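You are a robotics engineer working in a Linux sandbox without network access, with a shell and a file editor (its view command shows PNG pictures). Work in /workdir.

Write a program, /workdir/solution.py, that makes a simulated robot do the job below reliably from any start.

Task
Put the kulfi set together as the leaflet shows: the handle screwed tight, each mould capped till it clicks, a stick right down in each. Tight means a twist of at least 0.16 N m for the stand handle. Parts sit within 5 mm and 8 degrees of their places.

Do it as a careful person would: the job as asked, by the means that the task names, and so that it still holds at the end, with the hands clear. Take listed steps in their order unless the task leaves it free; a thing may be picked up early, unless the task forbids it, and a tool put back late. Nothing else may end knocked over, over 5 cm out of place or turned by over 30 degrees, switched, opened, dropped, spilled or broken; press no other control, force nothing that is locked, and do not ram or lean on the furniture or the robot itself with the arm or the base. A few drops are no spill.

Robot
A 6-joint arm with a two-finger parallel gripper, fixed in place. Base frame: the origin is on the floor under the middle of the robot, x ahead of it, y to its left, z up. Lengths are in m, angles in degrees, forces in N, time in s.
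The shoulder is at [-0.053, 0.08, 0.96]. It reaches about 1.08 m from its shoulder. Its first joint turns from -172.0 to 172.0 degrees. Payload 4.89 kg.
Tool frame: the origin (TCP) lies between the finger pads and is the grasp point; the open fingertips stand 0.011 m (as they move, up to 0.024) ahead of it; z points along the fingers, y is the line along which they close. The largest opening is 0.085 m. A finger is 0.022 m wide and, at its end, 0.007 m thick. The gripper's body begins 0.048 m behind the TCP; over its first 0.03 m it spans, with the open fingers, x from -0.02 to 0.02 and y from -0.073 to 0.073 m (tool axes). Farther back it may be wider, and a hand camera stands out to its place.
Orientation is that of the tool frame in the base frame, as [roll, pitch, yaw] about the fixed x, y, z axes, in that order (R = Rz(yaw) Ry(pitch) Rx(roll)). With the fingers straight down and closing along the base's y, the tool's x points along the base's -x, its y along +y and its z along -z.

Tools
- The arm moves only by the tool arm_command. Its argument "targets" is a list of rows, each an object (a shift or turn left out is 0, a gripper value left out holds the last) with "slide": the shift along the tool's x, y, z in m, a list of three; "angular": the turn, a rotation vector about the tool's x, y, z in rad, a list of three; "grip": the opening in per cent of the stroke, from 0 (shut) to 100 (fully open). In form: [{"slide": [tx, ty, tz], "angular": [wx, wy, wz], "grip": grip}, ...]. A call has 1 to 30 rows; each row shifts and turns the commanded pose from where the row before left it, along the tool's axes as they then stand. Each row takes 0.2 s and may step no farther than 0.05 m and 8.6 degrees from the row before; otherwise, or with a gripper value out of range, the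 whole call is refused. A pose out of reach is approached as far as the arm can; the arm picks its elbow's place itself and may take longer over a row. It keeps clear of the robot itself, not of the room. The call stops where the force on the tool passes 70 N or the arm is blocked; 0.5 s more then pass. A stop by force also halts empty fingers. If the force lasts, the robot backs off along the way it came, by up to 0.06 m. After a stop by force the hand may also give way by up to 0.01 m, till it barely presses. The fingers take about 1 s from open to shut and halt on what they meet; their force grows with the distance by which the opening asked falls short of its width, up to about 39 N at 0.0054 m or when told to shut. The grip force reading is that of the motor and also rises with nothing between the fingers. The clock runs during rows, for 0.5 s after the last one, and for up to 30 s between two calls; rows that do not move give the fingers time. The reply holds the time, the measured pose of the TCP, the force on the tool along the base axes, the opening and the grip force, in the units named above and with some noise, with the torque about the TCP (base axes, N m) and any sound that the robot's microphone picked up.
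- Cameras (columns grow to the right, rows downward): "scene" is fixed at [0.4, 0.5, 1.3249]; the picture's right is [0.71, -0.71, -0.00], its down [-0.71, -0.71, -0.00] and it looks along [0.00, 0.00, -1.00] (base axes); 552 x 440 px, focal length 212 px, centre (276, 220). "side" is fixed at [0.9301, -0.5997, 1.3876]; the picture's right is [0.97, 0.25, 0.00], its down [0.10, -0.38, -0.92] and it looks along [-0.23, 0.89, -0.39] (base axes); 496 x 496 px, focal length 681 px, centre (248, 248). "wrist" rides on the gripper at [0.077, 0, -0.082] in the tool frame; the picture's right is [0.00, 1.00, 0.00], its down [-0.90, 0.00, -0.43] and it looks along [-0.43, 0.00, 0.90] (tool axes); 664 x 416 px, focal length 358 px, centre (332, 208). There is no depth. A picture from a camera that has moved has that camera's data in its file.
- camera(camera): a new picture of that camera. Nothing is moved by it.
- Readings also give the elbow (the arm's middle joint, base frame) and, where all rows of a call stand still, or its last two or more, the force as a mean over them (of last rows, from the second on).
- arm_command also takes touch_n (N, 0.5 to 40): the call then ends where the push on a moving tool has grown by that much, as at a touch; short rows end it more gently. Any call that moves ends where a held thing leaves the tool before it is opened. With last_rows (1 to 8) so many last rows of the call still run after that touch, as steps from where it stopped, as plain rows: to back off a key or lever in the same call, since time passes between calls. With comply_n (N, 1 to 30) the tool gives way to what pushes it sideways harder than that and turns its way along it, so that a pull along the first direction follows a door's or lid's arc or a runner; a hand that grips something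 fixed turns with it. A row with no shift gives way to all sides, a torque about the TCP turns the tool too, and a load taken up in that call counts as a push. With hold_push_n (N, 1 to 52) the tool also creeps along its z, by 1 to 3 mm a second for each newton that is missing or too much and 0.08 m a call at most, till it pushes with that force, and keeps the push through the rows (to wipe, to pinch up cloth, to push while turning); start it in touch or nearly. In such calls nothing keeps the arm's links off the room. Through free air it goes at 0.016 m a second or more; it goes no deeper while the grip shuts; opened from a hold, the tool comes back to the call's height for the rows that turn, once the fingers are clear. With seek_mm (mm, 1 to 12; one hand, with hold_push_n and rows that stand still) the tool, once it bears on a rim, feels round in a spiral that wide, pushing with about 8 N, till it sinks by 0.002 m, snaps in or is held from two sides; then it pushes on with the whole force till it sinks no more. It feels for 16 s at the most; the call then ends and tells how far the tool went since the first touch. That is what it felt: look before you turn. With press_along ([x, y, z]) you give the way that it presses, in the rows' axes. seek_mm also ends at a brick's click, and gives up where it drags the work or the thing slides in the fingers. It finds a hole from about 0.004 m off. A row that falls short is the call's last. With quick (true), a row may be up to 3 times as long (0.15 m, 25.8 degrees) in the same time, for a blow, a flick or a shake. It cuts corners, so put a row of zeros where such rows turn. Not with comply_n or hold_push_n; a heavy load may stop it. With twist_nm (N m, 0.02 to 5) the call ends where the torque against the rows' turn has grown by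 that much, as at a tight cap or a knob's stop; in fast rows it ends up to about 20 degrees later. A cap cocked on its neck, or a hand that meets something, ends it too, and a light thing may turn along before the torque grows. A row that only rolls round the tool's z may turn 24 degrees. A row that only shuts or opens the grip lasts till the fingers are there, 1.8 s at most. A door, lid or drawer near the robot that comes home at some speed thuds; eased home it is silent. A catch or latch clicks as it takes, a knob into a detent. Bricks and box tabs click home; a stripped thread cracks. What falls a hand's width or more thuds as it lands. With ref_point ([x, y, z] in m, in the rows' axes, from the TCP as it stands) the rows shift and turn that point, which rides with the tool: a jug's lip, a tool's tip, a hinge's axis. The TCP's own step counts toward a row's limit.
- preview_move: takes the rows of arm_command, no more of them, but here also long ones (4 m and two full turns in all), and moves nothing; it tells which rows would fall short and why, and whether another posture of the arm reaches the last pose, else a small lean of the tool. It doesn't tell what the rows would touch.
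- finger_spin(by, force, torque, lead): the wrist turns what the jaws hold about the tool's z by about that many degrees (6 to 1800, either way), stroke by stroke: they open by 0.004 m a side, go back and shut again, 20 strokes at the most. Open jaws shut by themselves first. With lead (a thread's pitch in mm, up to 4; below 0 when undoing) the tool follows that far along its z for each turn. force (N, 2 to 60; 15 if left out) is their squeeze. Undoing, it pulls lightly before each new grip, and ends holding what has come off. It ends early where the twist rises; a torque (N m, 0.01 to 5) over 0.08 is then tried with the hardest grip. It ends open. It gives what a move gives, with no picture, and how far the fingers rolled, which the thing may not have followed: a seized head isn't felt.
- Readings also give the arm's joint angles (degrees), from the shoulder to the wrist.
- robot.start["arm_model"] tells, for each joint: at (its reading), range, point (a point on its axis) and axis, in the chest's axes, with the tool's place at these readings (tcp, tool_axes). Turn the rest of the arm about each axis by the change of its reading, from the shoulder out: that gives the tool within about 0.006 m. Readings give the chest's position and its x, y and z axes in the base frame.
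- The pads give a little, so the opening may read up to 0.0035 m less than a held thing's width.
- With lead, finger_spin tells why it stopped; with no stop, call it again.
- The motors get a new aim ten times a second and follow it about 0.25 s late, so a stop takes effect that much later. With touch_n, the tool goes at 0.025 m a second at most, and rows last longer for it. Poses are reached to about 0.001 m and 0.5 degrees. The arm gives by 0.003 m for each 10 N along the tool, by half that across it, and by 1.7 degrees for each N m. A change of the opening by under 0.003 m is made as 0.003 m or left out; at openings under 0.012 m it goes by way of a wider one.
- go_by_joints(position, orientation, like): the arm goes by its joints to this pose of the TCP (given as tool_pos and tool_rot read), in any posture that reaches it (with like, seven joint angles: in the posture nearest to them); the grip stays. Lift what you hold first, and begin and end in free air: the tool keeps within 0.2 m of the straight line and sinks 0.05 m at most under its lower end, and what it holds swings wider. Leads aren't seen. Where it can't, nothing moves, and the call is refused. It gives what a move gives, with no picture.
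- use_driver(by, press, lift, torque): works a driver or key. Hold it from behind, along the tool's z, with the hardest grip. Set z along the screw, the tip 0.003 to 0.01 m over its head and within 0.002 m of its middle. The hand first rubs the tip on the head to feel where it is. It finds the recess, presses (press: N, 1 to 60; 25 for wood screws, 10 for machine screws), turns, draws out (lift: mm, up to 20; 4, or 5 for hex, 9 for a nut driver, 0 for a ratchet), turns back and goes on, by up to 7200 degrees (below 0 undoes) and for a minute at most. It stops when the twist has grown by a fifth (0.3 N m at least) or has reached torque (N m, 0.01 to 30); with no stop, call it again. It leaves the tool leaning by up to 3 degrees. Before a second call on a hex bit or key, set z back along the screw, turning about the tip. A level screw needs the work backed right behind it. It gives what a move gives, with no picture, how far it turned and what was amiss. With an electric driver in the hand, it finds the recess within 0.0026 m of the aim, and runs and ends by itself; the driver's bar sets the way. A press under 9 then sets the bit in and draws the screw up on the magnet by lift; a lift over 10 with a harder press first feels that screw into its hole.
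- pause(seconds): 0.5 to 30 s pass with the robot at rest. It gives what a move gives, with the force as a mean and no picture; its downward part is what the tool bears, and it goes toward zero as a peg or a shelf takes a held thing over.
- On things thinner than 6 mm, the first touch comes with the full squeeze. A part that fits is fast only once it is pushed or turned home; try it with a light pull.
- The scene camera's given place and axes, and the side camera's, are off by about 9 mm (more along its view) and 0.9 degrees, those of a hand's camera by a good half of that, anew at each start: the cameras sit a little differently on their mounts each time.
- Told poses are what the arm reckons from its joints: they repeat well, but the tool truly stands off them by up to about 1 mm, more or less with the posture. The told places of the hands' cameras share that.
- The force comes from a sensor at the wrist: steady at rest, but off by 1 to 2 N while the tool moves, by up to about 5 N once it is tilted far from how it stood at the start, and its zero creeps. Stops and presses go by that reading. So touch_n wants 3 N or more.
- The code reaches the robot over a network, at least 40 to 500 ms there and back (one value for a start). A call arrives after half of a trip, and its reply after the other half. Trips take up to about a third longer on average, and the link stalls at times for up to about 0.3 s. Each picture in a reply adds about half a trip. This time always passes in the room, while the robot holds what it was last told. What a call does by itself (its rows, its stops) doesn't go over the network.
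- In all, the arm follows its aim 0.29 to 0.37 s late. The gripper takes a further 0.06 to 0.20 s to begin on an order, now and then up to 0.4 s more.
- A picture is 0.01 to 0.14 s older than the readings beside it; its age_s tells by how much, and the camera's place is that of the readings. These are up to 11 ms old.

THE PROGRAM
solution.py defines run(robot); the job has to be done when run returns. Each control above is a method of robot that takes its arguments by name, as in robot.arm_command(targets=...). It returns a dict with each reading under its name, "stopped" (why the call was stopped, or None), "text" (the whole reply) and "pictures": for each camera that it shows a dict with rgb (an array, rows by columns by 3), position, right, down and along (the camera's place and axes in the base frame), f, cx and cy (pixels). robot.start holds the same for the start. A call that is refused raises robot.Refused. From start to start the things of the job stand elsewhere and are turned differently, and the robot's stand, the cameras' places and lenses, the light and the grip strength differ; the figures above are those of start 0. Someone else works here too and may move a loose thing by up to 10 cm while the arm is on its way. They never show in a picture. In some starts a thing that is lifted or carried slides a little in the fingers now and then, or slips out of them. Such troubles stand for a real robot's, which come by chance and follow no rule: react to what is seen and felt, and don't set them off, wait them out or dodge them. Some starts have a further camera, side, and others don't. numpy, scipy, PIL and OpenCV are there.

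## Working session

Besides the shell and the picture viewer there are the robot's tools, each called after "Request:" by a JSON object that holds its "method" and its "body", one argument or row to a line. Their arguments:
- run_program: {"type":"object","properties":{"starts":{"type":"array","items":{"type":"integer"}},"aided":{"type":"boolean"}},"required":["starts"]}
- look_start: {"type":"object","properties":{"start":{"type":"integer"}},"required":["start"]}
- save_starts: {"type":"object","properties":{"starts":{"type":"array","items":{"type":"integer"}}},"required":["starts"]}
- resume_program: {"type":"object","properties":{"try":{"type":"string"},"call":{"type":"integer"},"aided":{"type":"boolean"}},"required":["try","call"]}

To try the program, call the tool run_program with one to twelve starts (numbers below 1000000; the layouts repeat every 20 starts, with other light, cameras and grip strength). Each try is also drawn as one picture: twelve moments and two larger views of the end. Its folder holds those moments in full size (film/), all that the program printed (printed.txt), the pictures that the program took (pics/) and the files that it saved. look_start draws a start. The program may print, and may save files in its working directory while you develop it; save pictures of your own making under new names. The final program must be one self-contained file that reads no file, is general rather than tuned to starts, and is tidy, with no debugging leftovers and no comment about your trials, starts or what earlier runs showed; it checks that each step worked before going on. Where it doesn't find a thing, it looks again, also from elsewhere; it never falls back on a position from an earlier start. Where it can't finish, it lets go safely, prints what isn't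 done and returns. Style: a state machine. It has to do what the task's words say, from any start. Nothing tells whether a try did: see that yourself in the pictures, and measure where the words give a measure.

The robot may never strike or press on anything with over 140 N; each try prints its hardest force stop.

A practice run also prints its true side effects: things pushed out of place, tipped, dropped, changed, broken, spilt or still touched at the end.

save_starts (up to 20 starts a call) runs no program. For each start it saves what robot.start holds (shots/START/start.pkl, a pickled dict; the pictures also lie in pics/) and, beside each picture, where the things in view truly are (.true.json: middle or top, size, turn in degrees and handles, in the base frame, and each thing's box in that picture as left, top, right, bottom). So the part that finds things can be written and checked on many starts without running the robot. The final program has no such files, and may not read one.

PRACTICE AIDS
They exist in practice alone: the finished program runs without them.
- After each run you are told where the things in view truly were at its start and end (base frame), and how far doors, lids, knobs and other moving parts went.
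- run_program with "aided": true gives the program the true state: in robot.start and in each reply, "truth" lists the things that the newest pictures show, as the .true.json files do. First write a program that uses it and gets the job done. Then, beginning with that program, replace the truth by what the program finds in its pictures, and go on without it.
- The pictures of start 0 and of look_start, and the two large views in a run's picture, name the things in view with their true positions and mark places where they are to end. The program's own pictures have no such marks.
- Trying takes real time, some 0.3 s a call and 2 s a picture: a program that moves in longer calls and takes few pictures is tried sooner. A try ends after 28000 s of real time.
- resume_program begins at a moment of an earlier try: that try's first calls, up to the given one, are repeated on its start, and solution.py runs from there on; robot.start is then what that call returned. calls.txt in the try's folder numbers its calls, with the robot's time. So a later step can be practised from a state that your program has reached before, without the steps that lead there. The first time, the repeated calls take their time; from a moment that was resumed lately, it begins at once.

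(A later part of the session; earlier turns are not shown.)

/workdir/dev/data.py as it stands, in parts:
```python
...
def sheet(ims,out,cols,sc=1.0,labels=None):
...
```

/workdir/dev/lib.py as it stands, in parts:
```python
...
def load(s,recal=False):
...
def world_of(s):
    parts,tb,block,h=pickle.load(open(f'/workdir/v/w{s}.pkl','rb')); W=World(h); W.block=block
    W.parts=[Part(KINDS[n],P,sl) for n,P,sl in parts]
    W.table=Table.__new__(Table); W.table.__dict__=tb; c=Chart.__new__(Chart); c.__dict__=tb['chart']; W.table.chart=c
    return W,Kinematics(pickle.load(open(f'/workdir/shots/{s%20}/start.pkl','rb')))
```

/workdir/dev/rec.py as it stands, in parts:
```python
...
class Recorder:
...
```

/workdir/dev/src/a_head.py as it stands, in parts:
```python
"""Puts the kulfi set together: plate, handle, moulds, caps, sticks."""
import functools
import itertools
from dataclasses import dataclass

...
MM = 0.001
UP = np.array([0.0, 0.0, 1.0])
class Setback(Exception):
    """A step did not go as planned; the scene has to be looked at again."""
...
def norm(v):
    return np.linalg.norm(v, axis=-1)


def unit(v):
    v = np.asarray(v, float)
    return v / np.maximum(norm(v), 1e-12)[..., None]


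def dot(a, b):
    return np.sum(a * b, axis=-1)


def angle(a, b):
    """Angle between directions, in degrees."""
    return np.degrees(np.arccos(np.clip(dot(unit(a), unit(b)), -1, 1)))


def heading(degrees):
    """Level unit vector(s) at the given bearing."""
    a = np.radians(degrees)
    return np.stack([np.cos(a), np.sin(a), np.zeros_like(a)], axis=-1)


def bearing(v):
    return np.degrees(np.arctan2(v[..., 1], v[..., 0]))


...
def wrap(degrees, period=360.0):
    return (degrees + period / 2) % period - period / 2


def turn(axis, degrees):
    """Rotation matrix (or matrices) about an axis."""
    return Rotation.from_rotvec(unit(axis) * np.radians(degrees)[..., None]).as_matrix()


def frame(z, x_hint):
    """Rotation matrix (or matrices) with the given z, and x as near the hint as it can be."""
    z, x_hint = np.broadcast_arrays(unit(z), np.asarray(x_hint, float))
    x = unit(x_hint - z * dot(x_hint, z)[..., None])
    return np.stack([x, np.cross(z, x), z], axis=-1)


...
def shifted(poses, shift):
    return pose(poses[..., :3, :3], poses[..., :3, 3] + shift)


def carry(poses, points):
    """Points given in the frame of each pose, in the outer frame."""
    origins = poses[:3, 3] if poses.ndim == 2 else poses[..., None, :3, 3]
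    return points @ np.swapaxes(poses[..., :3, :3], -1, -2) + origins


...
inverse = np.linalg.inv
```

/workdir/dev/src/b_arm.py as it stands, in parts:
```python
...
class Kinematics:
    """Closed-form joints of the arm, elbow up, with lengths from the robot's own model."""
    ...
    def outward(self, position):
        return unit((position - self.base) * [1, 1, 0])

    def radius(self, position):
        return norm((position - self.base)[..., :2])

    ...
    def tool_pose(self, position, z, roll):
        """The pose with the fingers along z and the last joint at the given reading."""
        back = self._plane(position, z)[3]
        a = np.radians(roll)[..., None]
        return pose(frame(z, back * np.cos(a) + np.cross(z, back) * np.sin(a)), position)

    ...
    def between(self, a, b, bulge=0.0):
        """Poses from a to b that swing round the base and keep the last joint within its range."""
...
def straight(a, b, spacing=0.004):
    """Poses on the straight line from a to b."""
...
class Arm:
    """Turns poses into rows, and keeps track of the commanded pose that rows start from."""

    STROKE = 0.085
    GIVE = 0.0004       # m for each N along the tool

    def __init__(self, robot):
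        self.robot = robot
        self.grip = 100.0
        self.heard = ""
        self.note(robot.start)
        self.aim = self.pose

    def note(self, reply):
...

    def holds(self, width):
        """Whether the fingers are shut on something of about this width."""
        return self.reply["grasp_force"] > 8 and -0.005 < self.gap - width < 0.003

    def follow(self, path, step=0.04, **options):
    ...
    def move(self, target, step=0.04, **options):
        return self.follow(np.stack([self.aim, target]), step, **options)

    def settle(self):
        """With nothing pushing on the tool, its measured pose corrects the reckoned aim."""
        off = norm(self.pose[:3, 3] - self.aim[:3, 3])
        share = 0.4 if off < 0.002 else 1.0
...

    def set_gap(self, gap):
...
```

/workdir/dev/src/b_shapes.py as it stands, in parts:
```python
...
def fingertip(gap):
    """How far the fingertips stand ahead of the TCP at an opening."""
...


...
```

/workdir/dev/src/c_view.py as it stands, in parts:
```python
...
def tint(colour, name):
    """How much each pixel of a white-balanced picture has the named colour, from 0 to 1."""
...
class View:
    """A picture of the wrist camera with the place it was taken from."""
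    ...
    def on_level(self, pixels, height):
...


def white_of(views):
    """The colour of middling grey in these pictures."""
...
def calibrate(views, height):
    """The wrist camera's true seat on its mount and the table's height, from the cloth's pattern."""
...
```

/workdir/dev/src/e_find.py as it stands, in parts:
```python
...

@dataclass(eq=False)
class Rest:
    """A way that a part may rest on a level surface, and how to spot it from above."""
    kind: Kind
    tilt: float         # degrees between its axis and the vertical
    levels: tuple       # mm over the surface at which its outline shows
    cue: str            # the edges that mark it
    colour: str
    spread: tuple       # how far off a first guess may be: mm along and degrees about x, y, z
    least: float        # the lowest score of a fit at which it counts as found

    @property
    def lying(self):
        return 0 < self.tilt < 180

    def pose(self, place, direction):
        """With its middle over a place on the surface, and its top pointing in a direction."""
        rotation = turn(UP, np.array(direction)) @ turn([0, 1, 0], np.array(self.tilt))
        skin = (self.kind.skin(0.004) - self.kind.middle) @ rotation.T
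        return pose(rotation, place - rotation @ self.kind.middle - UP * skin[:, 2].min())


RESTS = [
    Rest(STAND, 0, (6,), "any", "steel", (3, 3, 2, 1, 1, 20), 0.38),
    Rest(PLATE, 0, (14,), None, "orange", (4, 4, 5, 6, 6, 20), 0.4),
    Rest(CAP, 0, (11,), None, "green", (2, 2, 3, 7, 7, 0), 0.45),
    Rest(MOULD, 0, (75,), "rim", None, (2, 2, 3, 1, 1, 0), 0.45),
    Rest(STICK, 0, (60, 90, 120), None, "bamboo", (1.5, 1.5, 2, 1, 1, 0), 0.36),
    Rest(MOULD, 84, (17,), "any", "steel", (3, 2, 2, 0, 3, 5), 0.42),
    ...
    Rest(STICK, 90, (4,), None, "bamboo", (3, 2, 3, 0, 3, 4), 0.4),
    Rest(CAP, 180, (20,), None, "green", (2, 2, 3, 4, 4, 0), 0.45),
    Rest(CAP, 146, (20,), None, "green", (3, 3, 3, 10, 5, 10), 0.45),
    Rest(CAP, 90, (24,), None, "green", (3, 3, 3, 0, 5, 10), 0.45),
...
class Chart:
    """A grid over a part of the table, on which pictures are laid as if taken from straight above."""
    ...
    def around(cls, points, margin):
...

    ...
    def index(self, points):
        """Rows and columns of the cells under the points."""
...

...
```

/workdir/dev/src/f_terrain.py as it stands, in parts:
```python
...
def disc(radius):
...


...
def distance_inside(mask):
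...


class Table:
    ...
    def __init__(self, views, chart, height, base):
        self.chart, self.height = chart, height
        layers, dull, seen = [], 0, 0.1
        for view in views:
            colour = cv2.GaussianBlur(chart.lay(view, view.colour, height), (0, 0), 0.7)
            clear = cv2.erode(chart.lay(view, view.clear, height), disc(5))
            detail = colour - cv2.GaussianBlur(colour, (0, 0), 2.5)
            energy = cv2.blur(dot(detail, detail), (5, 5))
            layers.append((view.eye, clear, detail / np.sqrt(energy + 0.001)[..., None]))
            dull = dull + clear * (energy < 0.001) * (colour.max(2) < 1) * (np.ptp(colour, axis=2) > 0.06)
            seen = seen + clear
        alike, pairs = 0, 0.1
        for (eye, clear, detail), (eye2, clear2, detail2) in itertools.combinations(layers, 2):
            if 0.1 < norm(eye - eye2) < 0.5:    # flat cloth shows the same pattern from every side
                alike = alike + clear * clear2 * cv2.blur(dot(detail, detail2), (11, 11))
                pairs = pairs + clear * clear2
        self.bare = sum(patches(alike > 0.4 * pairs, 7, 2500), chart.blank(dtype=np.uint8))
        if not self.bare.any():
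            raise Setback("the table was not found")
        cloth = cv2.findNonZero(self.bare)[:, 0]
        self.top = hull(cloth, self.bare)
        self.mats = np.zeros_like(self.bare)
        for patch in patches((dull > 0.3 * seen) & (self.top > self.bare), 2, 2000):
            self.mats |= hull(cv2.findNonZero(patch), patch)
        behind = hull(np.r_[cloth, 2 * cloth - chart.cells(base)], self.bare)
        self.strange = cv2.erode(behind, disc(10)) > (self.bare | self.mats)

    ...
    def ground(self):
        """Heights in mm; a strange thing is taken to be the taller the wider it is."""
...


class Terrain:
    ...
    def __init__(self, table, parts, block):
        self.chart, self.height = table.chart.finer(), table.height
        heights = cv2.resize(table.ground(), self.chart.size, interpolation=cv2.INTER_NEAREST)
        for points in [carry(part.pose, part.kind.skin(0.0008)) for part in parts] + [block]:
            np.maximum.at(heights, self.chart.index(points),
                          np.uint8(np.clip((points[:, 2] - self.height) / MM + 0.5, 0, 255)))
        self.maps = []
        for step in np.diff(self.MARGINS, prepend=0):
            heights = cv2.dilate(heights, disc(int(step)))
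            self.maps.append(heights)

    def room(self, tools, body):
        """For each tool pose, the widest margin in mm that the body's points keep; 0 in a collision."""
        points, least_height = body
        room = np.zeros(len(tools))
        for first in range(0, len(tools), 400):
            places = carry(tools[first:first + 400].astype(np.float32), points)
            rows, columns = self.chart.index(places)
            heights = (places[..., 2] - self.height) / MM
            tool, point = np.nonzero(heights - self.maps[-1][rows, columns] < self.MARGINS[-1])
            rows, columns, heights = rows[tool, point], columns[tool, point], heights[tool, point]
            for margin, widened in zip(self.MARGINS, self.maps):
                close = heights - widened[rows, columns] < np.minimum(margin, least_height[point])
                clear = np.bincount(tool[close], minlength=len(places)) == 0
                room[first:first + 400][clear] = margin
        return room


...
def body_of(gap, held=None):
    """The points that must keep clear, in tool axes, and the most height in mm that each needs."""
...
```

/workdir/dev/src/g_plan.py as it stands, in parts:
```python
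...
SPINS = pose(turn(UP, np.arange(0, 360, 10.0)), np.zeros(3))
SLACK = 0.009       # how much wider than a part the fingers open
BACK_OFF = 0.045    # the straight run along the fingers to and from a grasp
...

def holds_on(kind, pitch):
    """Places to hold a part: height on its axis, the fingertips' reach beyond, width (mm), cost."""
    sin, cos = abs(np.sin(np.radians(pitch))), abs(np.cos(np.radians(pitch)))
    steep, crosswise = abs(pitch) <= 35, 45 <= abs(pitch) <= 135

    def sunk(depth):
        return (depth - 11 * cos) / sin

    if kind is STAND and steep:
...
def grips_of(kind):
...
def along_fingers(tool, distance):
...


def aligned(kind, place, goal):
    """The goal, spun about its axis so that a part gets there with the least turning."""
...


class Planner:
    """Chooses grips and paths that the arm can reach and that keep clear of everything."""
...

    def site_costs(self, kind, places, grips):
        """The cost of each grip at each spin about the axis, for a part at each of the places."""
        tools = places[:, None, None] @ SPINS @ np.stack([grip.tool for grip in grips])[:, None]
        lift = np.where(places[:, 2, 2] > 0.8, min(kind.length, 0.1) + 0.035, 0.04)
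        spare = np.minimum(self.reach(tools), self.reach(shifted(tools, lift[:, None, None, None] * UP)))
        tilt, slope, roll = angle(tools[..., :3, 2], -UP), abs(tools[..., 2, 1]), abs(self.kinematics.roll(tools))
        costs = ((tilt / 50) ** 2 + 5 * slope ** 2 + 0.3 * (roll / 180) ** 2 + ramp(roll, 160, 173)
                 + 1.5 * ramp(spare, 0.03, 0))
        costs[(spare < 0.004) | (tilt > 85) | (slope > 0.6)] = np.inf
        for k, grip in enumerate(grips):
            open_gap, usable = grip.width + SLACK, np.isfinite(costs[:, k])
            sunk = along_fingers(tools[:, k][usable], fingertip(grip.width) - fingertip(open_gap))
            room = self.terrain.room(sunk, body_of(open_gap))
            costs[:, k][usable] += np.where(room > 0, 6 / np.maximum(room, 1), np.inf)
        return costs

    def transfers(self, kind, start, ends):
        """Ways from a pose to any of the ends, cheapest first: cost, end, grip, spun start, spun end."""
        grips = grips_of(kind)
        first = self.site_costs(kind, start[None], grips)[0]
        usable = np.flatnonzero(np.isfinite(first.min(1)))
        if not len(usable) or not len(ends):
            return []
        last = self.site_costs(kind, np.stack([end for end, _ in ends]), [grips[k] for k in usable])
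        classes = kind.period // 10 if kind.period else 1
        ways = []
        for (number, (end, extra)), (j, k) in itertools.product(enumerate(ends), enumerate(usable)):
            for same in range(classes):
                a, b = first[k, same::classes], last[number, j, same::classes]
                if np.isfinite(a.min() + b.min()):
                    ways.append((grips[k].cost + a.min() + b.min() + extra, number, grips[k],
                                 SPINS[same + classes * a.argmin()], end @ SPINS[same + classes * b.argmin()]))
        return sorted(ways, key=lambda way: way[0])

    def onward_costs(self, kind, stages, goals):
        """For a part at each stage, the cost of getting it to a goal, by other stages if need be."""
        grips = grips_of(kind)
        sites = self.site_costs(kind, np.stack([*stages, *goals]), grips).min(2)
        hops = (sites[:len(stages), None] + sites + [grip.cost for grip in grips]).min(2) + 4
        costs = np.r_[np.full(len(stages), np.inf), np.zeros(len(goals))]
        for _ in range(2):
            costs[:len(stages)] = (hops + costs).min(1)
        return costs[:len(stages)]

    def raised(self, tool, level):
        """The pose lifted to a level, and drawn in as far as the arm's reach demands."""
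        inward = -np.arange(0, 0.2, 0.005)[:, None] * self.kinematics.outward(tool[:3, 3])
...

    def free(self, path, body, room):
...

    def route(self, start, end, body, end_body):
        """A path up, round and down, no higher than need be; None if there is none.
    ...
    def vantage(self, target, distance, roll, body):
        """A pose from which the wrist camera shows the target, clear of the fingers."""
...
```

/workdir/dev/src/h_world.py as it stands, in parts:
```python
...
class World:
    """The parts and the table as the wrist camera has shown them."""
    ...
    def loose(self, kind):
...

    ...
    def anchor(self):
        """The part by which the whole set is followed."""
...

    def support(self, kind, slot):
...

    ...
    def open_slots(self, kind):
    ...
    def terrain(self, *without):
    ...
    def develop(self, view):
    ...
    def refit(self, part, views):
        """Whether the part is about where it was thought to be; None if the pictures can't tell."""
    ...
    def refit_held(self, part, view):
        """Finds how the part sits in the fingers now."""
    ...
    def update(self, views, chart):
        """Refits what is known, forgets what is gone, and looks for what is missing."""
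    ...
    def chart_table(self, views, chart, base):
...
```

View /workdir/v/s.png

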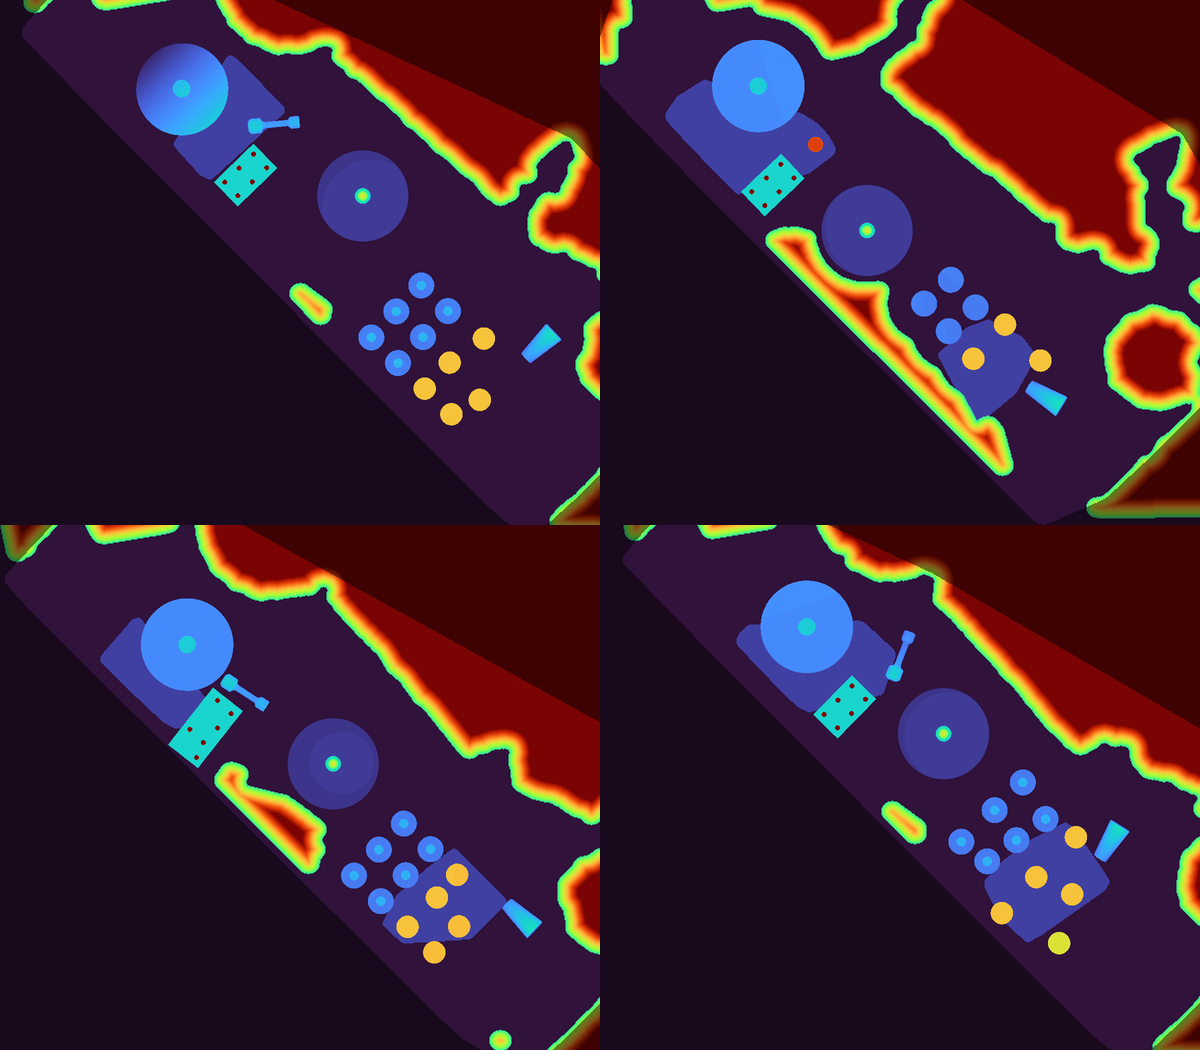

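```bash
cd /workdir/dev; python - <<'E'
p='src/f_terrain.py'; s=open(p).read()
s=s.replace("self.strange = cv2.erode(behind, disc(10)) > (self.bare | self.mats)","self.strange = (cv2.erode(behind, disc(10)) > (self.bare | self.mats)) & (pairs > 2)")
s=s.replace('''    def room(self, tools, body):''','''    def free_spots(self, allowed):
        """Up to three places on bare cloth, of those allowed, with the most room round them."""
        room = distance_inside(self.bare & (self.maps[0] == 0)) * self.chart.cell
        rows, columns = np.mgrid[:room.shape[0]:5, :room.shape[1]:5].reshape(2, -1)
        places = np.column_stack([self.chart.low + self.chart.cell * np.c_[columns, rows],
                                  np.full(len(rows), self.height)])
        room = room[rows, columns] * allowed(places)
        for _ in range(3):
            if room.max() > 0.045:
                spot = places[room.argmax()]
                room[norm(places - spot) < 0.12] = 0
                yield spot

    def room(self, tools, body):''')
s=s.replace('''        heights = cv2.resize(table.ground(), self.chart.size, interpolation=cv2.INTER_NEAREST)
''','''        heights, self.bare = (cv2.resize(layer, self.chart.size, interpolation=cv2.INTER_NEAREST)
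                              for layer in (table.ground(), table.bare))
''')
open(p,'w').write(s)
p='src/b_arm.py'; s=open(p).read()
s=s.replace('''    def holds(self, width):
        """Whether the fingers are shut on something of about this width."""
        return self.reply["grasp_force"] > 8 and -0.005 < self.gap - width < 0.003
''','''    @property
    def gripping(self):
        return self.grip == 0 and self.gap > 0.003 and self.reply["grasp_force"] > 8
''').replace("    GIVE = 0.0004       # m for each N along the tool\n","")
s=s.rstrip('\n')+'''

    def spin(self, degrees, **options):
        """Turns what is between the fingers; gives how far they rolled."""
        self.note(self.robot.finger_spin(by=degrees, **options))
        self.aim, self.grip = self.pose, 100 * self.gap / self.STROKE
        return self.reply["fingers rolled"]


'''
open(p,'w').write(s)
p='src/a_head.py'; s=open(p).read()
s=s.replace("import functools\nimport itertools\n","import collections\nimport enum\nimport functools\nimport itertools\n")
open(p,'w').write(s)
p='src/g_plan.py'; s=open(p).read()
s=s.replace('''@dataclass
class Grip:''','''@dataclass(eq=False)
class Grip:''')
s=s.replace('''def holds_on(kind, pitch):''','''@dataclass
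class Way:
    """How to take a part somewhere: the tool's pose in its frame, and its pose at the end."""
    cost: float
    grip: Grip
    tool: np.ndarray
    end: np.ndarray
    slot: int


def holds_on(kind, pitch):''')
a=s.index("    def transfers(self"); b=s.index("    def onward_costs(")
s=s[:a]+'''    def transfers(self, kind, start, ends):
        """The ways from a pose to any of the ends, each of which is a pose, a cost and a slot."""
        grips = grips_of(kind)
        first = self.site_costs(kind, start[None], grips)[0]
        usable = np.flatnonzero(np.isfinite(first.min(1)))
        if not len(usable):
            return
        last = self.site_costs(kind, np.stack([end[0] for end in ends]), [grips[k] for k in usable])
        classes = kind.period // 10 if kind.period else 1
        for (end, extra, slot), costs in zip(ends, last):
            for (k, cost), same in itertools.product(zip(usable, costs), range(classes)):
                a, b, spins = first[k, same::classes], cost[same::classes], SPINS[same::classes]
                total = grips[k].cost + a.min() + b.min() + extra
                if np.isfinite(total):
                    tool = spins[a.argmin()] @ grips[k].tool
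                    yield Way(total, grips[k], tool, end @ spins[b.argmin()] @ inverse(spins[a.argmin()]), slot)

    def run_in(self, tool, width):
        """Whether the open hand can go straight along its fingers to a grasp and away again."""
        return self.free(straight(along_fingers(tool, -BACK_OFF), tool), body_of(width + SLACK), 1)

    def set_down_pose(self, part, goal, width):
        """The tool's pose that brings a held part to a goal with little turning, or None."""
        goal = aligned(part.kind, part.pose, goal)
        spins = np.arange(0, 360, 10)
        costs = self.site_costs(part.kind, goal[None], [Grip(inverse(part.in_hand), width, 0)])[0, 0]
        costs += np.where(spins % (part.kind.period or 10), np.inf, abs(wrap(spins)) / 3)
        return goal @ SPINS[costs.argmin()] @ inverse(part.in_hand) if np.isfinite(costs.min()) else None

'''+s[b:]
open(p,'w').write(s)
E
cat > src/i_hand.py <<'E'
# ---------------------------------------------------------------- skills

TOUCH = 5.0         # N that count as a touch
PRESS = 52.0        # N, the hardest push that a push fit is given


class Hand:
    """Looks, picks up and sets down, and checks each of these."""

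    def __init__(self, robot):
        self.robot, self.arm, self.kinematics = robot, Arm(robot), Kinematics(robot.start)
        self.world = World(self.kinematics.base[2] - 0.2)
        self.held = self.origin = None

    def planner(self, *without):
        return Planner(self.kinematics, self.world.terrain(*without))

    def snap(self):
        view = View(self.robot.camera(camera="wrist")["pictures"]["wrist"], self.arm.pose, self.arm.gap)
        if self.world.mount is not None:
            self.world.develop(view)
        return view

    def check_hold(self):
        if self.held and not self.arm.gripping:
            lost, self.held = self.held, None
            self.world.parts.remove(lost)
            raise Setback(f"the {lost.kind.name} slipped out of the fingers")

    def follow(self, path, step=0.04, **options):
        """Goes along a path on which nothing should be met."""
        arrived = self.arm.follow(path, step, **options)
        self.check_hold()
        if not arrived:
            raise Setback(f"the arm was stopped: {self.arm.stopped}")

    def go(self, tool, gap=None):
        """Takes the hand to a pose through free air, to arrive with the given opening."""
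        body = body_of(self.arm.gap, self.held)
        if self.world.table is None:
            legs = [self.kinematics.between(self.arm.aim, tool)]
        else:
            legs = self.planner().route(self.arm.aim, tool, body, body if gap is None else body_of(gap))
        if legs is None:
            raise Setback("no free path was found")
        for leg in legs:
            if leg is legs[-1] and gap is not None and abs(gap - self.arm.gap) > 0.002:
                self.arm.set_gap(gap)
            if not np.allclose(leg[0], leg[-1], atol=1e-4):
                self.follow(leg, 0.04 if len(legs) == 1 or leg is not legs[-1] else 0.03)
        self.arm.settle()

    def feel(self, tool, force=TOUCH):
        """Goes straight toward a pose until the hand touches something; tells whether it did."""
        arrived = self.arm.move(tool, 0.005, touch_n=force)
        self.check_hold()
        return not arrived

    def withdraw(self, distance=BACK_OFF):
        self.arm.move(along_fingers(self.arm.aim, -distance), 0.02)
        self.arm.settle()

    def views_of(self, target, distance=0.25, rolls=(-70, 0, 70)):
        """Pictures of a place from several sides."""
        views = []
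        for roll in sorted(rolls, reverse=bool(self.kinematics.roll(self.arm.aim) > 0)):
            tool = self.planner().vantage(target, distance, roll, body_of(self.arm.gap))
            if tool is not None:
                self.go(tool)
                views.append(self.snap())
        return views

    def look_round(self, target, distance=0.3):
        """Brings what is known about the surroundings of a place up to date."""
        self.world.update(self.views_of(target, distance), Chart.around(target[None], 0.22))

    def survey(self, rounds):
        """Pictures of the whole table in rows of several postures, wider and other each round."""
        world, kinematics = self.world, self.kinematics

        def row(bearings, radius, height, tilt, roll):
            views = []
            here = bearing(self.arm.aim[:3, 3] - kinematics.base)
            for direction in sorted(bearings, reverse=bool(here > np.mean(bearings))):
                out = heading(direction)
                place = (kinematics.base + radius * out) * [1, 1, 0] + (world.height + height) * UP
                z = out * np.sin(np.radians(tilt)) - UP * np.cos(np.radians(tilt))
                self.go(kinematics.tool_pose(place, z, np.array(roll + 25.0 * (rounds % 2))), 0)
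                views.append(self.snap())
            return views

        views = row(workplace(self.robot.start, kinematics, world.height) + np.arange(-54, 55, 18),
                    0.58, 0.36, 0, -12)
        busy = np.array([cv2.Laplacian(view.grey[60:250, 200:460], cv2.CV_32F).std() for view in views])
        bearings = np.array([bearing(view.tool[:3, 3] - kinematics.base) for view in views])
        LOG("busy", bearings, busy)  # DEV
        bearings = bearings[busy > (0.5 - 0.1 * rounds) * busy.max()]
        low, high = bearings.min(), bearings.max()
        views += row(np.linspace(low + 5, high - 5, 5), 0.7, 0.34, 5, 85 if rounds % 2 else -85)
        views += row(np.linspace(low, high, 6), 0.76, 0.33, 25, 135 if rounds % 2 == 0 else -160)
        if world.mount is None:
            world.mount, world.height = calibrate(views, world.height)
            world.white = white_of(views)
            LOG("calibrated", world.height, world.mount[:3, 3] / MM)  # DEV
            for view in views:
                world.develop(view)
        chart = Chart.around(np.array([view.on_level(view.centre, world.height) for view in views]), 0.28)
        world.update(views, chart)
        world.chart_table(views, chart, kinematics.base)

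    def reach_for(self, part, tool, gap):
        """Brings the fingers round a part, the tool's pose being given in the part's frame."""
        expected = part.middle
        self.go(along_fingers(part.pose @ tool, -BACK_OFF), gap)
        if self.world.refit(part, [self.snap()]) is False or norm(part.middle - expected) > 0.006:
            raise Setback(f"the {part.kind.name} is not where it was")
        grasp = part.pose @ tool
        self.follow(np.stack([self.arm.aim, along_fingers(grasp, 0.005 - BACK_OFF), grasp])[:2], 0.01)
        self.feel(grasp, 4)
        short = (grasp - self.arm.pose)[2, 3]
        LOG("reached", part.kind.name, (self.arm.pose - grasp)[:3, 3] / MM)  # DEV
        if short < -(0.003 if part.pose[2, 2] > 0.5 else 0.007):
            self.withdraw()
            raise Setback(f"the fingers met something on the way to the {part.kind.name}")

    def grasp(self, part, tool, width):
        self.reach_for(part, tool, width + SLACK)
        self.arm.set_gap(0)
        if not (self.arm.gripping and -0.005 < self.arm.gap - width < 0.003):
            self.arm.set_gap(max(width, self.arm.gap) + SLACK)
            self.withdraw()
            raise Setback(f"the fingers did not close on the {part.kind.name} as they should")

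    def pick(self, part, way):
        self.grasp(part, way.tool, way.grip.width)
        self.held, self.origin = part, part.pose
        part.in_hand = inverse(self.arm.pose) @ part.pose
        part.in_hand[1, 3] -= (part.in_hand @ [0, 0, way.tool[2, 3], 1])[1] * 0
        lifts = shifted(self.arm.aim, np.arange(0.02, 0.14, 0.005)[:, None] * UP)
        clear = self.world.terrain().room(lifts, body_of(self.arm.gap, part)) >= 4
        self.follow(np.stack([self.arm.aim, lifts[np.argmax(clear)]]), 0.015)

    def let_go(self):
        part, self.held = self.held, None
        self.arm.set_gap(self.arm.gap + SLACK + MM)
        part.pose, part.in_hand = self.arm.pose @ part.in_hand, None
        self.withdraw()

    def aim_at(self, end, lift, support=None):
        """Holds the part over its end pose and sees how the two lie; gives the pose in between."""
        part = self.held
        tool = end @ inverse(part.in_hand)
        self.go(self.planner().raised(tool, tool[2, 3] + lift))
        view = self.snap()
        self.world.refit_held(part, view)
        if support:
            expected = support.middle
            if self.world.refit(support, [view]) is False or norm(support.middle - expected) > 0.006:
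                raise Setback(f"the {support.kind.name} is not where it was")

    def lower(self, goal, depth, slack):
        """Lowers the held part to a goal by touch, trying again a little aside where it sticks."""
        part = self.held
        tool = self.planner().set_down_pose(part, goal, self.arm.gap)
        if tool is None:
            raise Setback(f"the {part.kind.name} can't be set down as it is held")
        self.go(shifted(tool, (depth + 0.006) * UP))
        across = unit(tool[:3, 1] * [1, 1, 0])
        along = np.cross(UP, across)
        for x, y in ((0, 0), (1.5, 0), (-1.5, 0), (0, 1.5), (0, -1.5), (3, 0), (-3, 0)):
            aside = shifted(tool, MM * (x * along + y * across))
            if x or y:
                self.arm.move(shifted(aside, (self.arm.pose[2, 3] - aside[2, 3] + 0.003) * UP), 0.005)
            for force in (TOUCH, 2.5 * TOUCH):
                touched = self.feel(shifted(aside, -0.008 * UP), force)
                short = self.arm.pose[2, 3] - tool[2, 3]
                LOG("lowered", part.kind.name, (x, y), force, touched, (self.arm.pose - tool)[:3, 3] / MM)  # DEV
                if not touched:
                    raise Setback(f"nothing bore the {part.kind.name} where it should rest")
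                if short < slack:
                    return
                if short > depth - 0.002:
                    break
            self.arm.move(shifted(self.arm.aim, 0.003 * UP), 0.005)
        raise Setback(f"the {part.kind.name} did not go down into its place")

    def press(self, done):
        """Pushes down harder and harder until it is done; tells whether it got done."""
        start, idle = self.arm.aim, self.arm.force[2]
        for depth in np.arange(0.004, 0.03, 0.003):
            if done() or self.arm.force[2] - idle > PRESS - 6:
                break
            self.arm.move(shifted(start, -depth * UP), 0.003)
        self.arm.move(shifted(start, -0.001 * UP), 0.005)
        return done()

    def put_back(self):
        """Returns the held part to where it was taken from, or sets it down as near as can be."""
        part = self.held
        self.arm.move(shifted(self.arm.aim, 0.01 * UP), 0.01)
        try:
            self.aim_at(aligned(part.kind, self.origin, self.origin), 0.05)
            self.lower(self.origin, 0.035, 0.04)
        except Setback:
            if self.held:
                self.arm.move(shifted(self.arm.aim, -0.3 * UP), 0.005, touch_n=TOUCH)
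        if self.held:
            self.let_go()


def workplace(start, kinematics, height):
    """The bearing at which the scene camera shows the green caps, or else the tool's own."""
    view = View(start["pictures"]["scene"], None, None)
    green = tint((view.rgb / white_of([view])).astype(np.float32), "green") > 0.5
    pixels = np.argwhere(cv2.morphologyEx(np.uint8(green), cv2.MORPH_OPEN, np.ones((2, 2))))[:, ::-1]
    places = view.on_level(pixels, height)
    places = places[(abs(kinematics.radius(places) - 0.75) < 0.35) & (places[:, 0] > -0.2)]
    return np.median(bearing((places if len(places) > 30 else np.array(start["tool_pos"])) - kinematics.base))


E
cat > src/j_job.py <<'E'
# ---------------------------------------------------------------- the job

State = enum.Enum("State", "SURVEY DRAW_IN PLATE HANDLE TIGHTEN MOULD CAP CLICK STICK CHECK RECOVER END")
EASY_REACH = 0.86       # how far from the base the stand may be for the hand to work on it upright
TWIST = 0.25            # N m for the handle
LEAD = 1.25             # mm, the pitch of its thread
PATIENCE = 8            # setbacks in a row after which the job is given up


class Job:
    """The state machine. Each state does one step and names the next state."""

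    def __init__(self, robot):
        self.hand = Hand(robot)
        self.world, self.arm, self.kinematics = self.hand.world, self.hand.arm, self.hand.kinematics
        self.surveys = self.setbacks = self.furthest = 0
        self.tried = collections.Counter()      # grips used since the last step that worked
        self.focus = None                       # the place that the hand is working at
        self.checked = False
        self.steps = {
            State.SURVEY: self.survey, State.DRAW_IN: self.draw_in, State.TIGHTEN: self.tighten,
            State.CLICK: self.click, State.CHECK: self.check, State.RECOVER: self.recover,
            **{State[kind.name.upper()]: functools.partial(self.mount, kind) for kind in SEATS}}

    def run(self):
        state = State.SURVEY
        while state is not State.END and self.setbacks < PATIENCE:
            LOG("STATE", state.name)  # DEV
            try:
                self.steps[state]()
                state = self.next_state()
            except (Setback, self.hand.robot.Refused) as trouble:
                print(f"{state.name.lower()}: {trouble}")
                LOG("SETBACK", trouble)  # DEV
                self.setbacks += 1
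                state = State.RECOVER
            progress = sum(1 + part.fast for part in self.world.parts if part.slot is not None)
            if progress > self.furthest:
                self.furthest, self.setbacks = progress, 0
                self.tried.clear()
        self.finish()

    def undone(self):
        """The steps that are still to be done, in the leaflet's order."""
        world = self.world
        for kind in SEATS:
            seated = [part for part in world.of(kind) if part.slot is not None]
            if kind is CAP and not all(part.fast for part in seated):
                yield State.CLICK
            if len(seated) < COUNTS[kind]:
                yield State[kind.name.upper()]
            if kind is HANDLE and not any(part.fast for part in seated):
                yield State.TIGHTEN

    def next_state(self):
        if not self.world.anchor:
            return State.SURVEY
        state = next(self.undone(), State.END if self.checked else State.CHECK)
        kind = next((kind for kind in SEATS if kind.name == state.name.lower()), None)
        if kind and not self.world.loose(kind):
            return State.SURVEY
        if kind and self.kinematics.radius(self.world.anchor.middle) > EASY_REACH + 0.01:
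            return State.DRAW_IN
        return state

    def survey(self):
        self.setbacks += 2 * (self.surveys > 0)
        self.surveys += 1
        self.hand.survey(self.surveys - 1)
        if self.world.anchor and not self.world.seated(PLATE):
            self.study_stand()

    def study_stand(self):
        """The hexagon on the stand's post only shows from close by."""
        stand = self.world.anchor
        self.focus = stand.middle
        if not self.world.refit(stand, self.hand.views_of(stand.middle + 0.02 * UP, 0.17, (-80, 0, 80))):
            raise Setback("the stand is not where it was")

    def recover(self):
        if self.hand.held:
            self.hand.put_back()
        if self.focus is not None and self.world.table:
            self.hand.look_round(self.focus)
            if self.world.anchor and not self.world.seated(PLATE):
                self.study_stand()

    def upright_grasp(self, part, also_at=()):
        """The best way to take a part from above, where it stands and at other poses."""
        planner = self.hand.planner(part)
        ways = [way for way in planner.transfers(part.kind, part.pose, [(end, 0, 0) for end in also_at])]
        return min(ways, key=lambda way: way.cost, default=None)

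    def draw_in(self):
        """Slides the stand nearer, by the topmost part that is fixed to it."""
        world, hand = self.world, self.hand
        top = world.seated(HANDLE) or world.anchor
        self.focus = top.middle
        shift = (EASY_REACH - self.kinematics.radius(top.middle)) * self.kinematics.outward(top.middle)
        ways = hand.planner(top).transfers(top.kind, top.pose, [(shifted(top.pose, shift), 0, 0)])
        way = min(ways, key=lambda way: way.cost, default=None)
        if way is None:
            raise Setback("the stand is out of reach")
        hand.grasp(top, way.tool, way.grip.width)
        before = self.arm.pose
        self.arm.move(shifted(self.arm.aim, shift), 0.006)
        self.arm.set_gap(way.grip.width + SLACK)
        world.put(world.anchor, shifted(world.anchor.pose, (self.arm.pose - before)[:3, 3] * [1, 1, 0]))
        hand.withdraw()
        self.recover()

    def choose(self, part):
        """The best way to take a part into the set, or to a free spot for a better grip; or None."""
        world, kind, planner = self.world, part.kind, self.hand.planner(part)
        goals = [(world.goal(kind, slot), slot) for slot in world.open_slots(kind)]
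        far_first = 40 * (part.pose[2, 2] > 0.9)
        farthest = max(self.kinematics.radius(goal[:3, 3]) for goal, _ in goals)
        ends = [(goal, min(2, far_first * (farthest - self.kinematics.radius(goal[:3, 3]))), slot)
                for goal, slot in goals]
        ways = list(planner.transfers(kind, part.pose, ends))
        if min((way.cost + self.tried[way.grip] for way in ways), default=np.inf) > 7:
            spots = planner.terrain.free_spots(lambda at: abs(self.kinematics.radius(at) - 0.7) < 0.13)
            stages = [rest.pose(spot, float(direction)) for spot in spots for rest in RESTS
                      if rest.kind is kind and rest.stage
                      for direction in range(0, 360, 45 if rest.lying else 360)]
            if stages:
                onward = planner.onward_costs(kind, stages, [goal for goal, _ in goals])
                ways += planner.transfers(kind, part.pose, [(stage, cost, None) for stage, cost in zip(stages, onward)])
        for way in sorted(ways, key=lambda way: way.cost + 1.5 * self.tried[way.grip]):
            if all(planner.run_in(place @ way.tool, way.grip.width) for place in (part.pose, way.end)):
                return way
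        return None

    def mount(self, kind):
        """Takes one part of a kind into the set; those that lie go first, then the nearest."""
        world, hand, seat = self.world, self.hand, SEATS[kind]
        self.checked = False
        parts = sorted(world.loose(kind), key=lambda part: (
            part.pose[2, 2] > 0.9, norm(part.middle - world.anchor.middle)))
        self.focus = parts[0].middle
        for part in parts:
            if part.pose[2, 2] < 0.995 and not world.refit(part, hand.views_of(part.middle, 0.22, (-60, 60))):
                self.focus = part.middle
                raise Setback(f"the {kind.name} is not where it was")
            way = self.choose(part)
            if way:
                break
        else:
            raise Setback(f"no grip on the {kind.name} was found")
        LOG("way", kind.name, part.middle, "cost", way.cost, "slot", way.slot, "width", way.grip.width, "pitch", angle(way.tool[:3, 2], -UP), "tilts", [angle((p @ way.tool)[:3, 2], -UP) for p in (part.pose, way.end)])  # DEV
        self.tried[way.grip] += 1
        self.focus = part.middle
        hand.pick(part, way)
        self.focus = carry(way.end, kind.middle)
        if way.slot is None:
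            hand.aim_at(way.end, 0.03)
            hand.lower(way.end, 0.004, 0.006)
            hand.let_go()
            hand.look_round(part.middle, 0.22)
            return
        hand.aim_at(way.end, seat.depth + seat.hover, world.support(kind, way.slot))
        self.arm.heard = ""
        goal = world.goal(kind, way.slot)
        hand.lower(goal, seat.depth, seat.slack)
        if kind is CAP:
            part.fast = hand.press(self.clicked)
        hand.let_go()
        part.pose, part.slot = aligned(kind, part.pose, goal), way.slot
        if world.refit(part, [hand.snap()]) is False and not world.refit(part, hand.views_of(part.middle)):
            world.parts.remove(part)
            raise Setback(f"the {kind.name} is not in its place")

    def clicked(self):
        return any(sound in self.arm.heard for sound in ("snap", "click"))

    def from_above(self, part, height, gap, tilts=(0, 10, 20)):
        """The tool's pose, in a part's frame, with the fingertips on its axis at a height."""
        grips = []
        for tilt in tilts:
            rotation = turn([0, 1, 0], np.array(180.0 - tilt))
            grips.append(Grip(pose(rotation, height * UP - fingertip(gap) * rotation[:, 2]), gap, 0))
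        costs = self.hand.planner(part).site_costs(part.kind, part.pose[None], grips, 0.05)[0]
        if not np.isfinite(costs.min()):
            raise Setback(f"the {part.kind.name} can't be reached from above")
        k, spin = np.unravel_index(costs.argmin(), costs.shape)
        return SPINS[spin] @ grips[k].tool

    def tighten(self):
        """Screws the handle down until the twist rises."""
        handle = self.world.seated(HANDLE)
        self.focus = handle.middle
        self.hand.reach_for(handle, self.from_above(handle, 0.079, HANDLE.width, (0,)), HANDLE.width + SLACK)
        rolled = 0
        for _ in range(5):
            rolled += self.arm.spin(720, force=15, torque=TWIST, lead=LEAD)
            if self.arm.stopped:
                break
        tight = "torque" in (self.arm.stopped or "")
        self.hand.withdraw()
        handle.pose = shifted(self.world.goal(HANDLE, 0), -THREAD * UP)
        LOG("rolled", rolled, self.arm.stopped)  # DEV
        if not tight:
            raise Setback("the handle did not come tight")
        handle.fast = True

    def push_home(self, part, done):
        """Presses on the top of a part with the shut fingertips."""
        self.focus = part.middle
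        self.hand.reach_for(part, self.from_above(part, part.kind.length + 0.008, 0), 0)
        self.arm.heard = ""
        pressed = self.hand.feel(shifted(self.arm.aim, -0.02 * UP)) and self.hand.press(done)
        self.hand.withdraw()
        return pressed

    def click(self):
        cap = next(part for part in self.world.of(CAP) if part.slot is not None and not part.fast)
        if not self.push_home(cap, self.clicked):
            print("a cap was pressed with full force, but no click was heard")
        cap.fast = True

    def check(self):
        """Looks the finished set over."""
        world = self.world
        self.focus = world.anchor.middle + 0.06 * UP
        views = self.hand.views_of(self.focus, 0.28)
        world.refit(world.anchor, views)
        for part in world.of(CAP) + world.of(STICK):
            if world.refit(part, views) is False:
                world.parts.remove(part)
                raise Setback(f"a {part.kind.name} is not in its place")
        self.checked = True

    def finish(self):
        """Lets go, takes the hand clear and tells what is not done."""
        try:
            if self.hand.held:
                self.hand.put_back()
            here = self.arm.aim[:3, 3]
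            place = (self.kinematics.base + 0.55 * self.kinematics.outward(here)) * [1, 1, 0]
            self.hand.go(self.kinematics.tool_pose(place + (self.world.height + 0.33) * UP, -UP, np.array(0.0)))
        except (Setback, self.hand.robot.Refused) as trouble:
            print(f"while taking the hand clear: {trouble}")
        undone = [state.name.lower() for state in self.undone()]
        print("Not done: " + ", ".join(undone) if undone else "The kulfi set is put together.")


def run(robot):
    robot = Recorder(robot); globals()["LOG"] = robot.log; np.set_printoptions(suppress=True, precision=3, linewidth=250, legacy="1.25")  # DEV
    Job(robot).run()
E
python - <<'E'
p='src/e_find.py'; s=open(p).read()
s=s.replace('''    least: float        # the lowest score of a fit at which it counts as found
''','''    least: float        # the lowest score of a fit at which it counts as found
    stage: bool = True  # whether it may be set down this way, to be gripped anew
''')
s=s.replace('(1.5, 1.5, 2, 1, 1, 0), 0.36)','(1.5, 1.5, 2, 1, 1, 0), 0.36, False)').replace('(2, 2, 3, 4, 4, 0), 0.45)','(2, 2, 3, 4, 4, 0), 0.45, False)').replace('(3, 3, 3, 10, 5, 10), 0.45)','(3, 3, 3, 10, 5, 10), 0.45, False)')
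open(p,'w').write(s)
p='src/g_plan.py'; s=open(p).read()
s=s.replace("def site_costs(self, kind, places, grips):","def site_costs(self, kind, places, grips, most_lift=0.135):")
s=s.replace("min(kind.length, 0.1) + 0.035, 0.04)","min(kind.length + 0.035, most_lift), 0.04)")
open(p,'w').write(s)
p='src/i_hand.py'; s=open(p).read()
s=s.replace('''        part.in_hand[1, 3] -= (part.in_hand @ [0, 0, way.tool[2, 3], 1])[1] * 0
''','''        part.in_hand = centred(part.in_hand, fingertip(self.arm.gap))
''')
s=s.replace('''def workplace(start''','''def centred(in_hand, tip):
    """A part's pose in the tool's frame, once the pads have brought its axis between them."""
    axis = in_hand[:3, 2]
    rotation = frame(axis * [1, 0, 1], in_hand[:3, 0])
    height = dot((tip - 0.008) * UP - in_hand[:3, 3], axis)
    return pose(rotation, (carry(in_hand, height * UP) - height * rotation[:, 2]) * [1, 0, 1])


def workplace(start''')
s=s.replace("self.follow(np.stack([self.arm.aim, along_fingers(grasp, 0.005 - BACK_OFF), grasp])[:2], 0.01)\n        self.feel(grasp, 4)","self.feel([along_fingers(grasp, 0.01 - BACK_OFF), grasp], 4)")
s=s.replace('''    def feel(self, tool, force=TOUCH):
        """Goes straight toward a pose until the hand touches something; tells whether it did."""
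        arrived = self.arm.move(tool, 0.005, touch_n=force)''','''    def feel(self, tools, force=TOUCH):
        """Goes through some poses until the hand touches something; tells whether it did."""
        arrived = self.arm.follow(np.stack([self.arm.aim, *tools]), 0.005, touch_n=force)''')
s=s.replace("self.feel(shifted(aside, -0.008 * UP), force)","self.feel([shifted(aside, -0.008 * UP)], force)")
s=s.replace("self.aim_at(aligned(part.kind, self.origin, self.origin), 0.05)","self.aim_at(self.origin, 0.05)")
open(p,'w').write(s)
p='src/j_job.py'; s=open(p).read()
s=s.replace("self.hand.feel(shifted(self.arm.aim, -0.02 * UP))","self.hand.feel([shifted(self.arm.aim, -0.02 * UP)])")
a=s.index("    def upright_grasp("); b=s.index("    def draw_in(")
s=s[:a]+s[b:]
open(p,'w').write(s)
E
cat > build.py <<'E'
import glob,sys,re
src=''.join(open(f).read() for f in sorted(glob.glob('/workdir/dev/src/*.py')))
if 'final' in sys.argv:
    src=''.join(l for l in src.splitlines(True) if not l.rstrip().endswith('# DEV'))
else:
    src+=open('/workdir/dev/rec.py').read()
    for extra in sys.argv[1:]: src+='\n'+open(extra).read()
compile(src,'solution.py','exec'); open('/workdir/solution.py','w').write(src); print(len(src.splitlines()),'lines')
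E
cat > t13.py <<'E'
from lib import *
class Fake:
    Refused=KeyError
for s in eval(sys.argv[1]):
    W,kin=world_of(s); st=W.anchor; r=kin.radius(st.middle)
    rb=Fake(); rb.start=pickle.load(open(f'/workdir/shots/{s%20}/start.pkl','rb')); J=Job(rb); J.world=J.hand.world=W
    W.table.strange[:]&=kin.radius(np.dstack([*np.meshgrid(*(W.table.chart.low[k]+.002*np.arange(W.table.chart.size[k]) for k in (0,1))),W.table.bare*0.]))>r-0.02
    if r>0.87: st.pose=shifted(st.pose,-(r-0.86)*kin.outward(st.middle))
    out=[f"{s} r{r:.2f}"]; t=time.time()
    for kind in SEATS:
        worst=None
        for n in range(12):
            if not W.loose(kind) or not W.open_slots(kind): break
            parts=sorted(W.loose(kind),key=lambda p:(p.pose[2,2]>.9,norm(p.middle-st.middle)))
            for part in parts:
                w=J.choose(part)
                if w: break
            else: out.append(f"{kind.name} NONE r{kin.radius(part.middle):.2f} d{wrap(bearing(part.pose[:3,2])-bearing(part.middle-kin.base)):.0f}"); part.slot=W.open_slots(kind)[0]; part.pose=W.goal(kind,part.slot); continue
            a=part.pose@w.tool; b=w.end@w.tool
            d=(w.cost,f"{kind.name} c{w.cost:.1f} {'STAGE%d'%angle(w.end[:3,2],UP) if w.slot is None else ''} w{w.grip.width*1000:.0f} p{angle(w.tool[:3,2],-UP):.0f} t{angle(a[:3,2],-UP):.0f}>{angle(b[:3,2],-UP):.0f} s{abs(a[2,1]):.2f}")
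            if part.pose[2,2]<.5 or w.slot is None: out.append(d[1])
            elif worst is None or d>worst: worst=d
            part.slot=w.slot; part.pose=w.end
            if kind is HANDLE and w.slot==0: J.from_above(part,0.079,HANDLE.width,(0,))
        if worst and worst[0]>4: out.append(worst[1])
    print(' | '.join(out),f"{time.time()-t:.0f}s",flush=True)
E
export OMP_NUM_THREADS=1 OPENBLAS_NUM_THREADS=1; (python t13.py 'range(100,110)' > /tmp/a.txt 2>&1 &  python t13.py 'range(110,120)' > /tmp/b.txt 2>&1; wait); cat /tmp/a.txt /tmp/b.txt
```

```text
100 r0.84 | handle c3.4  w10 p70 t18>70 s0.00 | mould c8.9 STAGE84 w42 p110 t26>26 s0.00 | mould c2.6  w42 p35 t49>35 s0.00 6s
101 r0.82 | handle c10.5 STAGE88 w28 p100 t12>12 s0.17 | handle c2.7  w10 p50 t38>50 s0.00 | mould c4.2  w42 p70 t14>70 s0.00 8s
102 r0.89 | handle c2.5  w28 p60 t22>60 s0.00 | mould c4.6  w42 p10 t10>10 s0.00 | cap c16.8 STAGE89 w49 p140 t41>50 s0.02 | cap c7.2  w49 p60 t31>60 s0.17 | cap c17.6 STAGE89 w49 p140 t41>50 s0.02 | cap c7.3  w49 p60 t31>60 s0.17 | cap c15.6 STAGE89 w49 p130 t41>40 s0.00 | cap c9.1  w49 p50 t44>50 s0.34 | cap NONE r0.88 d5 | cap NONE r0.79 d-16 10s
103 r0.79 | handle c3.8  w28 p70 t13>70 s0.01 | mould c3.0  w42 p60 t24>60 s0.00 4s
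104 r0.68 | mould c3.0  w42 p60 t24>60 s0.00 | cap c15.3 STAGE89 w49 p140 t37>50 s0.02 | cap c15.5 STAGE89 w49 p130 t49>41 s0.02 | cap c17.5 STAGE89 w49 p140 t38>50 s0.02 | cap c16.8 STAGE89 w49 p130 t49>40 s0.02 | cap c7.0  w49 p60 t31>60 s0.17 | cap c6.6  w49 p50 t40>50 s0.00 | cap c6.6  w49 p40 t50>40 s0.00 | cap c5.6  w16 p25 t65>25 s0.00 7s
105 r0.81 | handle c9.8 STAGE88 w28 p110 t29>22 s0.17 | handle c2.7  w10 p50 t38>50 s0.00 7s
106 r0.78 | handle c3.4  w10 p70 t20>70 s0.17 | mould c3.9  w42 p70 t14>70 s0.00 5s
107 r0.71 | handle c3.8  w28 p80 t12>80 s0.17 | mould c3.6  w42 p70 t14>70 s0.00 | cap c15.7 STAGE89 w49 p140 t38>51 s0.01 | cap c15.8 STAGE89 w49 p130 t48>41 s0.01 | cap c17.1 STAGE89 w49 p130 t50>40 s0.02 | cap c7.2  w49 p70 t20>70 s0.00 | cap c17.3 STAGE89 w49 p130 t49>40 s0.01 | cap c7.5  w49 p60 t31>60 s0.17 | cap c5.6  w16 p25 t65>25 s0.00 | cap c5.6  w16 p25 t65>25 s0.00 9s
108 r0.91 | handle NONE r0.97 d-46 | mould c4.1  w42 p10 t10>10 s0.00 7s
109 r0.71 | handle c2.8  w10 p50 t38>50 s0.00 | cap c16.9 STAGE89 w49 p150 t29>60 s0.03 | cap c17.4 STAGE89 w49 p140 t38>50 s0.02 | cap c17.8 STAGE89 w49 p130 t48>40 s0.01 | cap c7.6  w49 p70 t22>70 s0.17 | cap c6.8  w49 p60 t30>60 s0.00 | cap c13.4 STAGE89 w49 p90 t0>0 s0.00 | cap c5.6  w16 p25 t65>25 s0.00 8s
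110 r0.74 | handle c3.5  w10 p70 t15>70 s0.17 6s
111 r0.74 | handle c4.8  w10 p70 t26>70 s0.34 | mould c5.5  w42 p80 t4>80 s0.00 6s
112 r0.82 | handle c8.5 STAGE88 w28 p110 t24>22 s0.17 | handle c2.7  w10 p50 t38>50 s0.00 | mould c3.0  w42 p60 t24>60 s0.00 | mould c2.7  w42 p35 t49>35 s0.00 9s
113 r0.74 | handle c13.4 STAGE88 w22 p120 t43>32 s0.50 | handle c2.8  w10 p50 t38>50 s0.00 | cap c15.8 STAGE89 w49 p140 t41>51 s0.01 | cap c15.9 STAGE89 w49 p140 t41>51 s0.03 | cap c17.5 STAGE89 w49 p140 t41>51 s0.01 | cap c16.8 STAGE89 w49 p130 t49>40 s0.02 | cap c5.4  w16 p25 t65>25 s0.00 | cap c5.8  w16 p25 t65>25 s0.00 | cap c7.2  w49 p60 t31>60 s0.17 | cap c5.9  w16 p20 t70>20 s0.00 13s
114 r0.72 | handle c8.2  w10 p80 t21>80 s0.34 9s
115 r0.80 | handle c3.4  w28 p70 t24>70 s0.00 | mould c11.0 STAGE84 w42 p120 t36>36 s0.00 | mould c3.0  w42 p60 t24>60 s0.00 6s
116 r0.86 | handle c6.5  w28 p50 t40>50 s0.17 | mould c4.1  w42 p10 t10>10 s0.00 4s
117 r0.80 | handle c2.8  w10 p50 t33>50 s0.17 | mould c9.3 STAGE84 w42 p100 t16>16 s0.00 | mould c2.6  w42 p35 t49>35 s0.00 6s
118 r0.78 | handle c7.5  w10 p70 t27>70 s0.34 | mould c8.4 STAGE84 w42 p90 t6>6 s0.00 | mould c2.6  w42 p35 t49>35 s0.00 | cap c15.5 STAGE89 w49 p150 t29>60 s0.01 | cap c5.4  w16 p25 t65>25 s0.00 | cap NONE r0.68 d11 15s
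119 r0.71 | handle c4.5  w10 p60 t24>60 s0.17 6s
```

```bash
cd /workdir/dev; export OMP_NUM_THREADS=1 OPENBLAS_NUM_THREADS=1; python t12.py [102,118] v | grep -A0 "search cap" | sed 's/np.float64//g; s/array//g'; python - <<'E'
from lib import *
ims=[]
for s in (102,108,111,113):
    V,h,T,M,st=load(s); v=[v for v in V if v.tag==('cap' if s==102 else 'handle')][1]; ims.append(v.rgb)
sheet(ims,'/workdir/v/s.png',2,1)
E
```

```text
    search cap 6 [((0.31), 178, ([0.637, 0.646, 0.768])), ((0.3), 178, ([0.585, 0.596, 0.768])), ((0.29), 178, ([0.705, 0.601, 0.767])), ((0.25), 178, ([0.637, 0.543, 0.768])), ((0.22), 1, ([0.585, 0.492, 0.779])), ((0.19), 171, ([0.5  , 0.52 , 0.767]))]
--
    search cap 6 [((0.3), 4, ([0.514, 0.388, 0.781])), ((0.3), 179, ([0.666, 0.443, 0.768])), ((0.27), 179, ([0.617, 0.39 , 0.768])), ((0.25), 1, ([0.563, 0.44 , 0.78 ])), ((0.22), 1, ([0.612, 0.493, 0.78 ]))]
```

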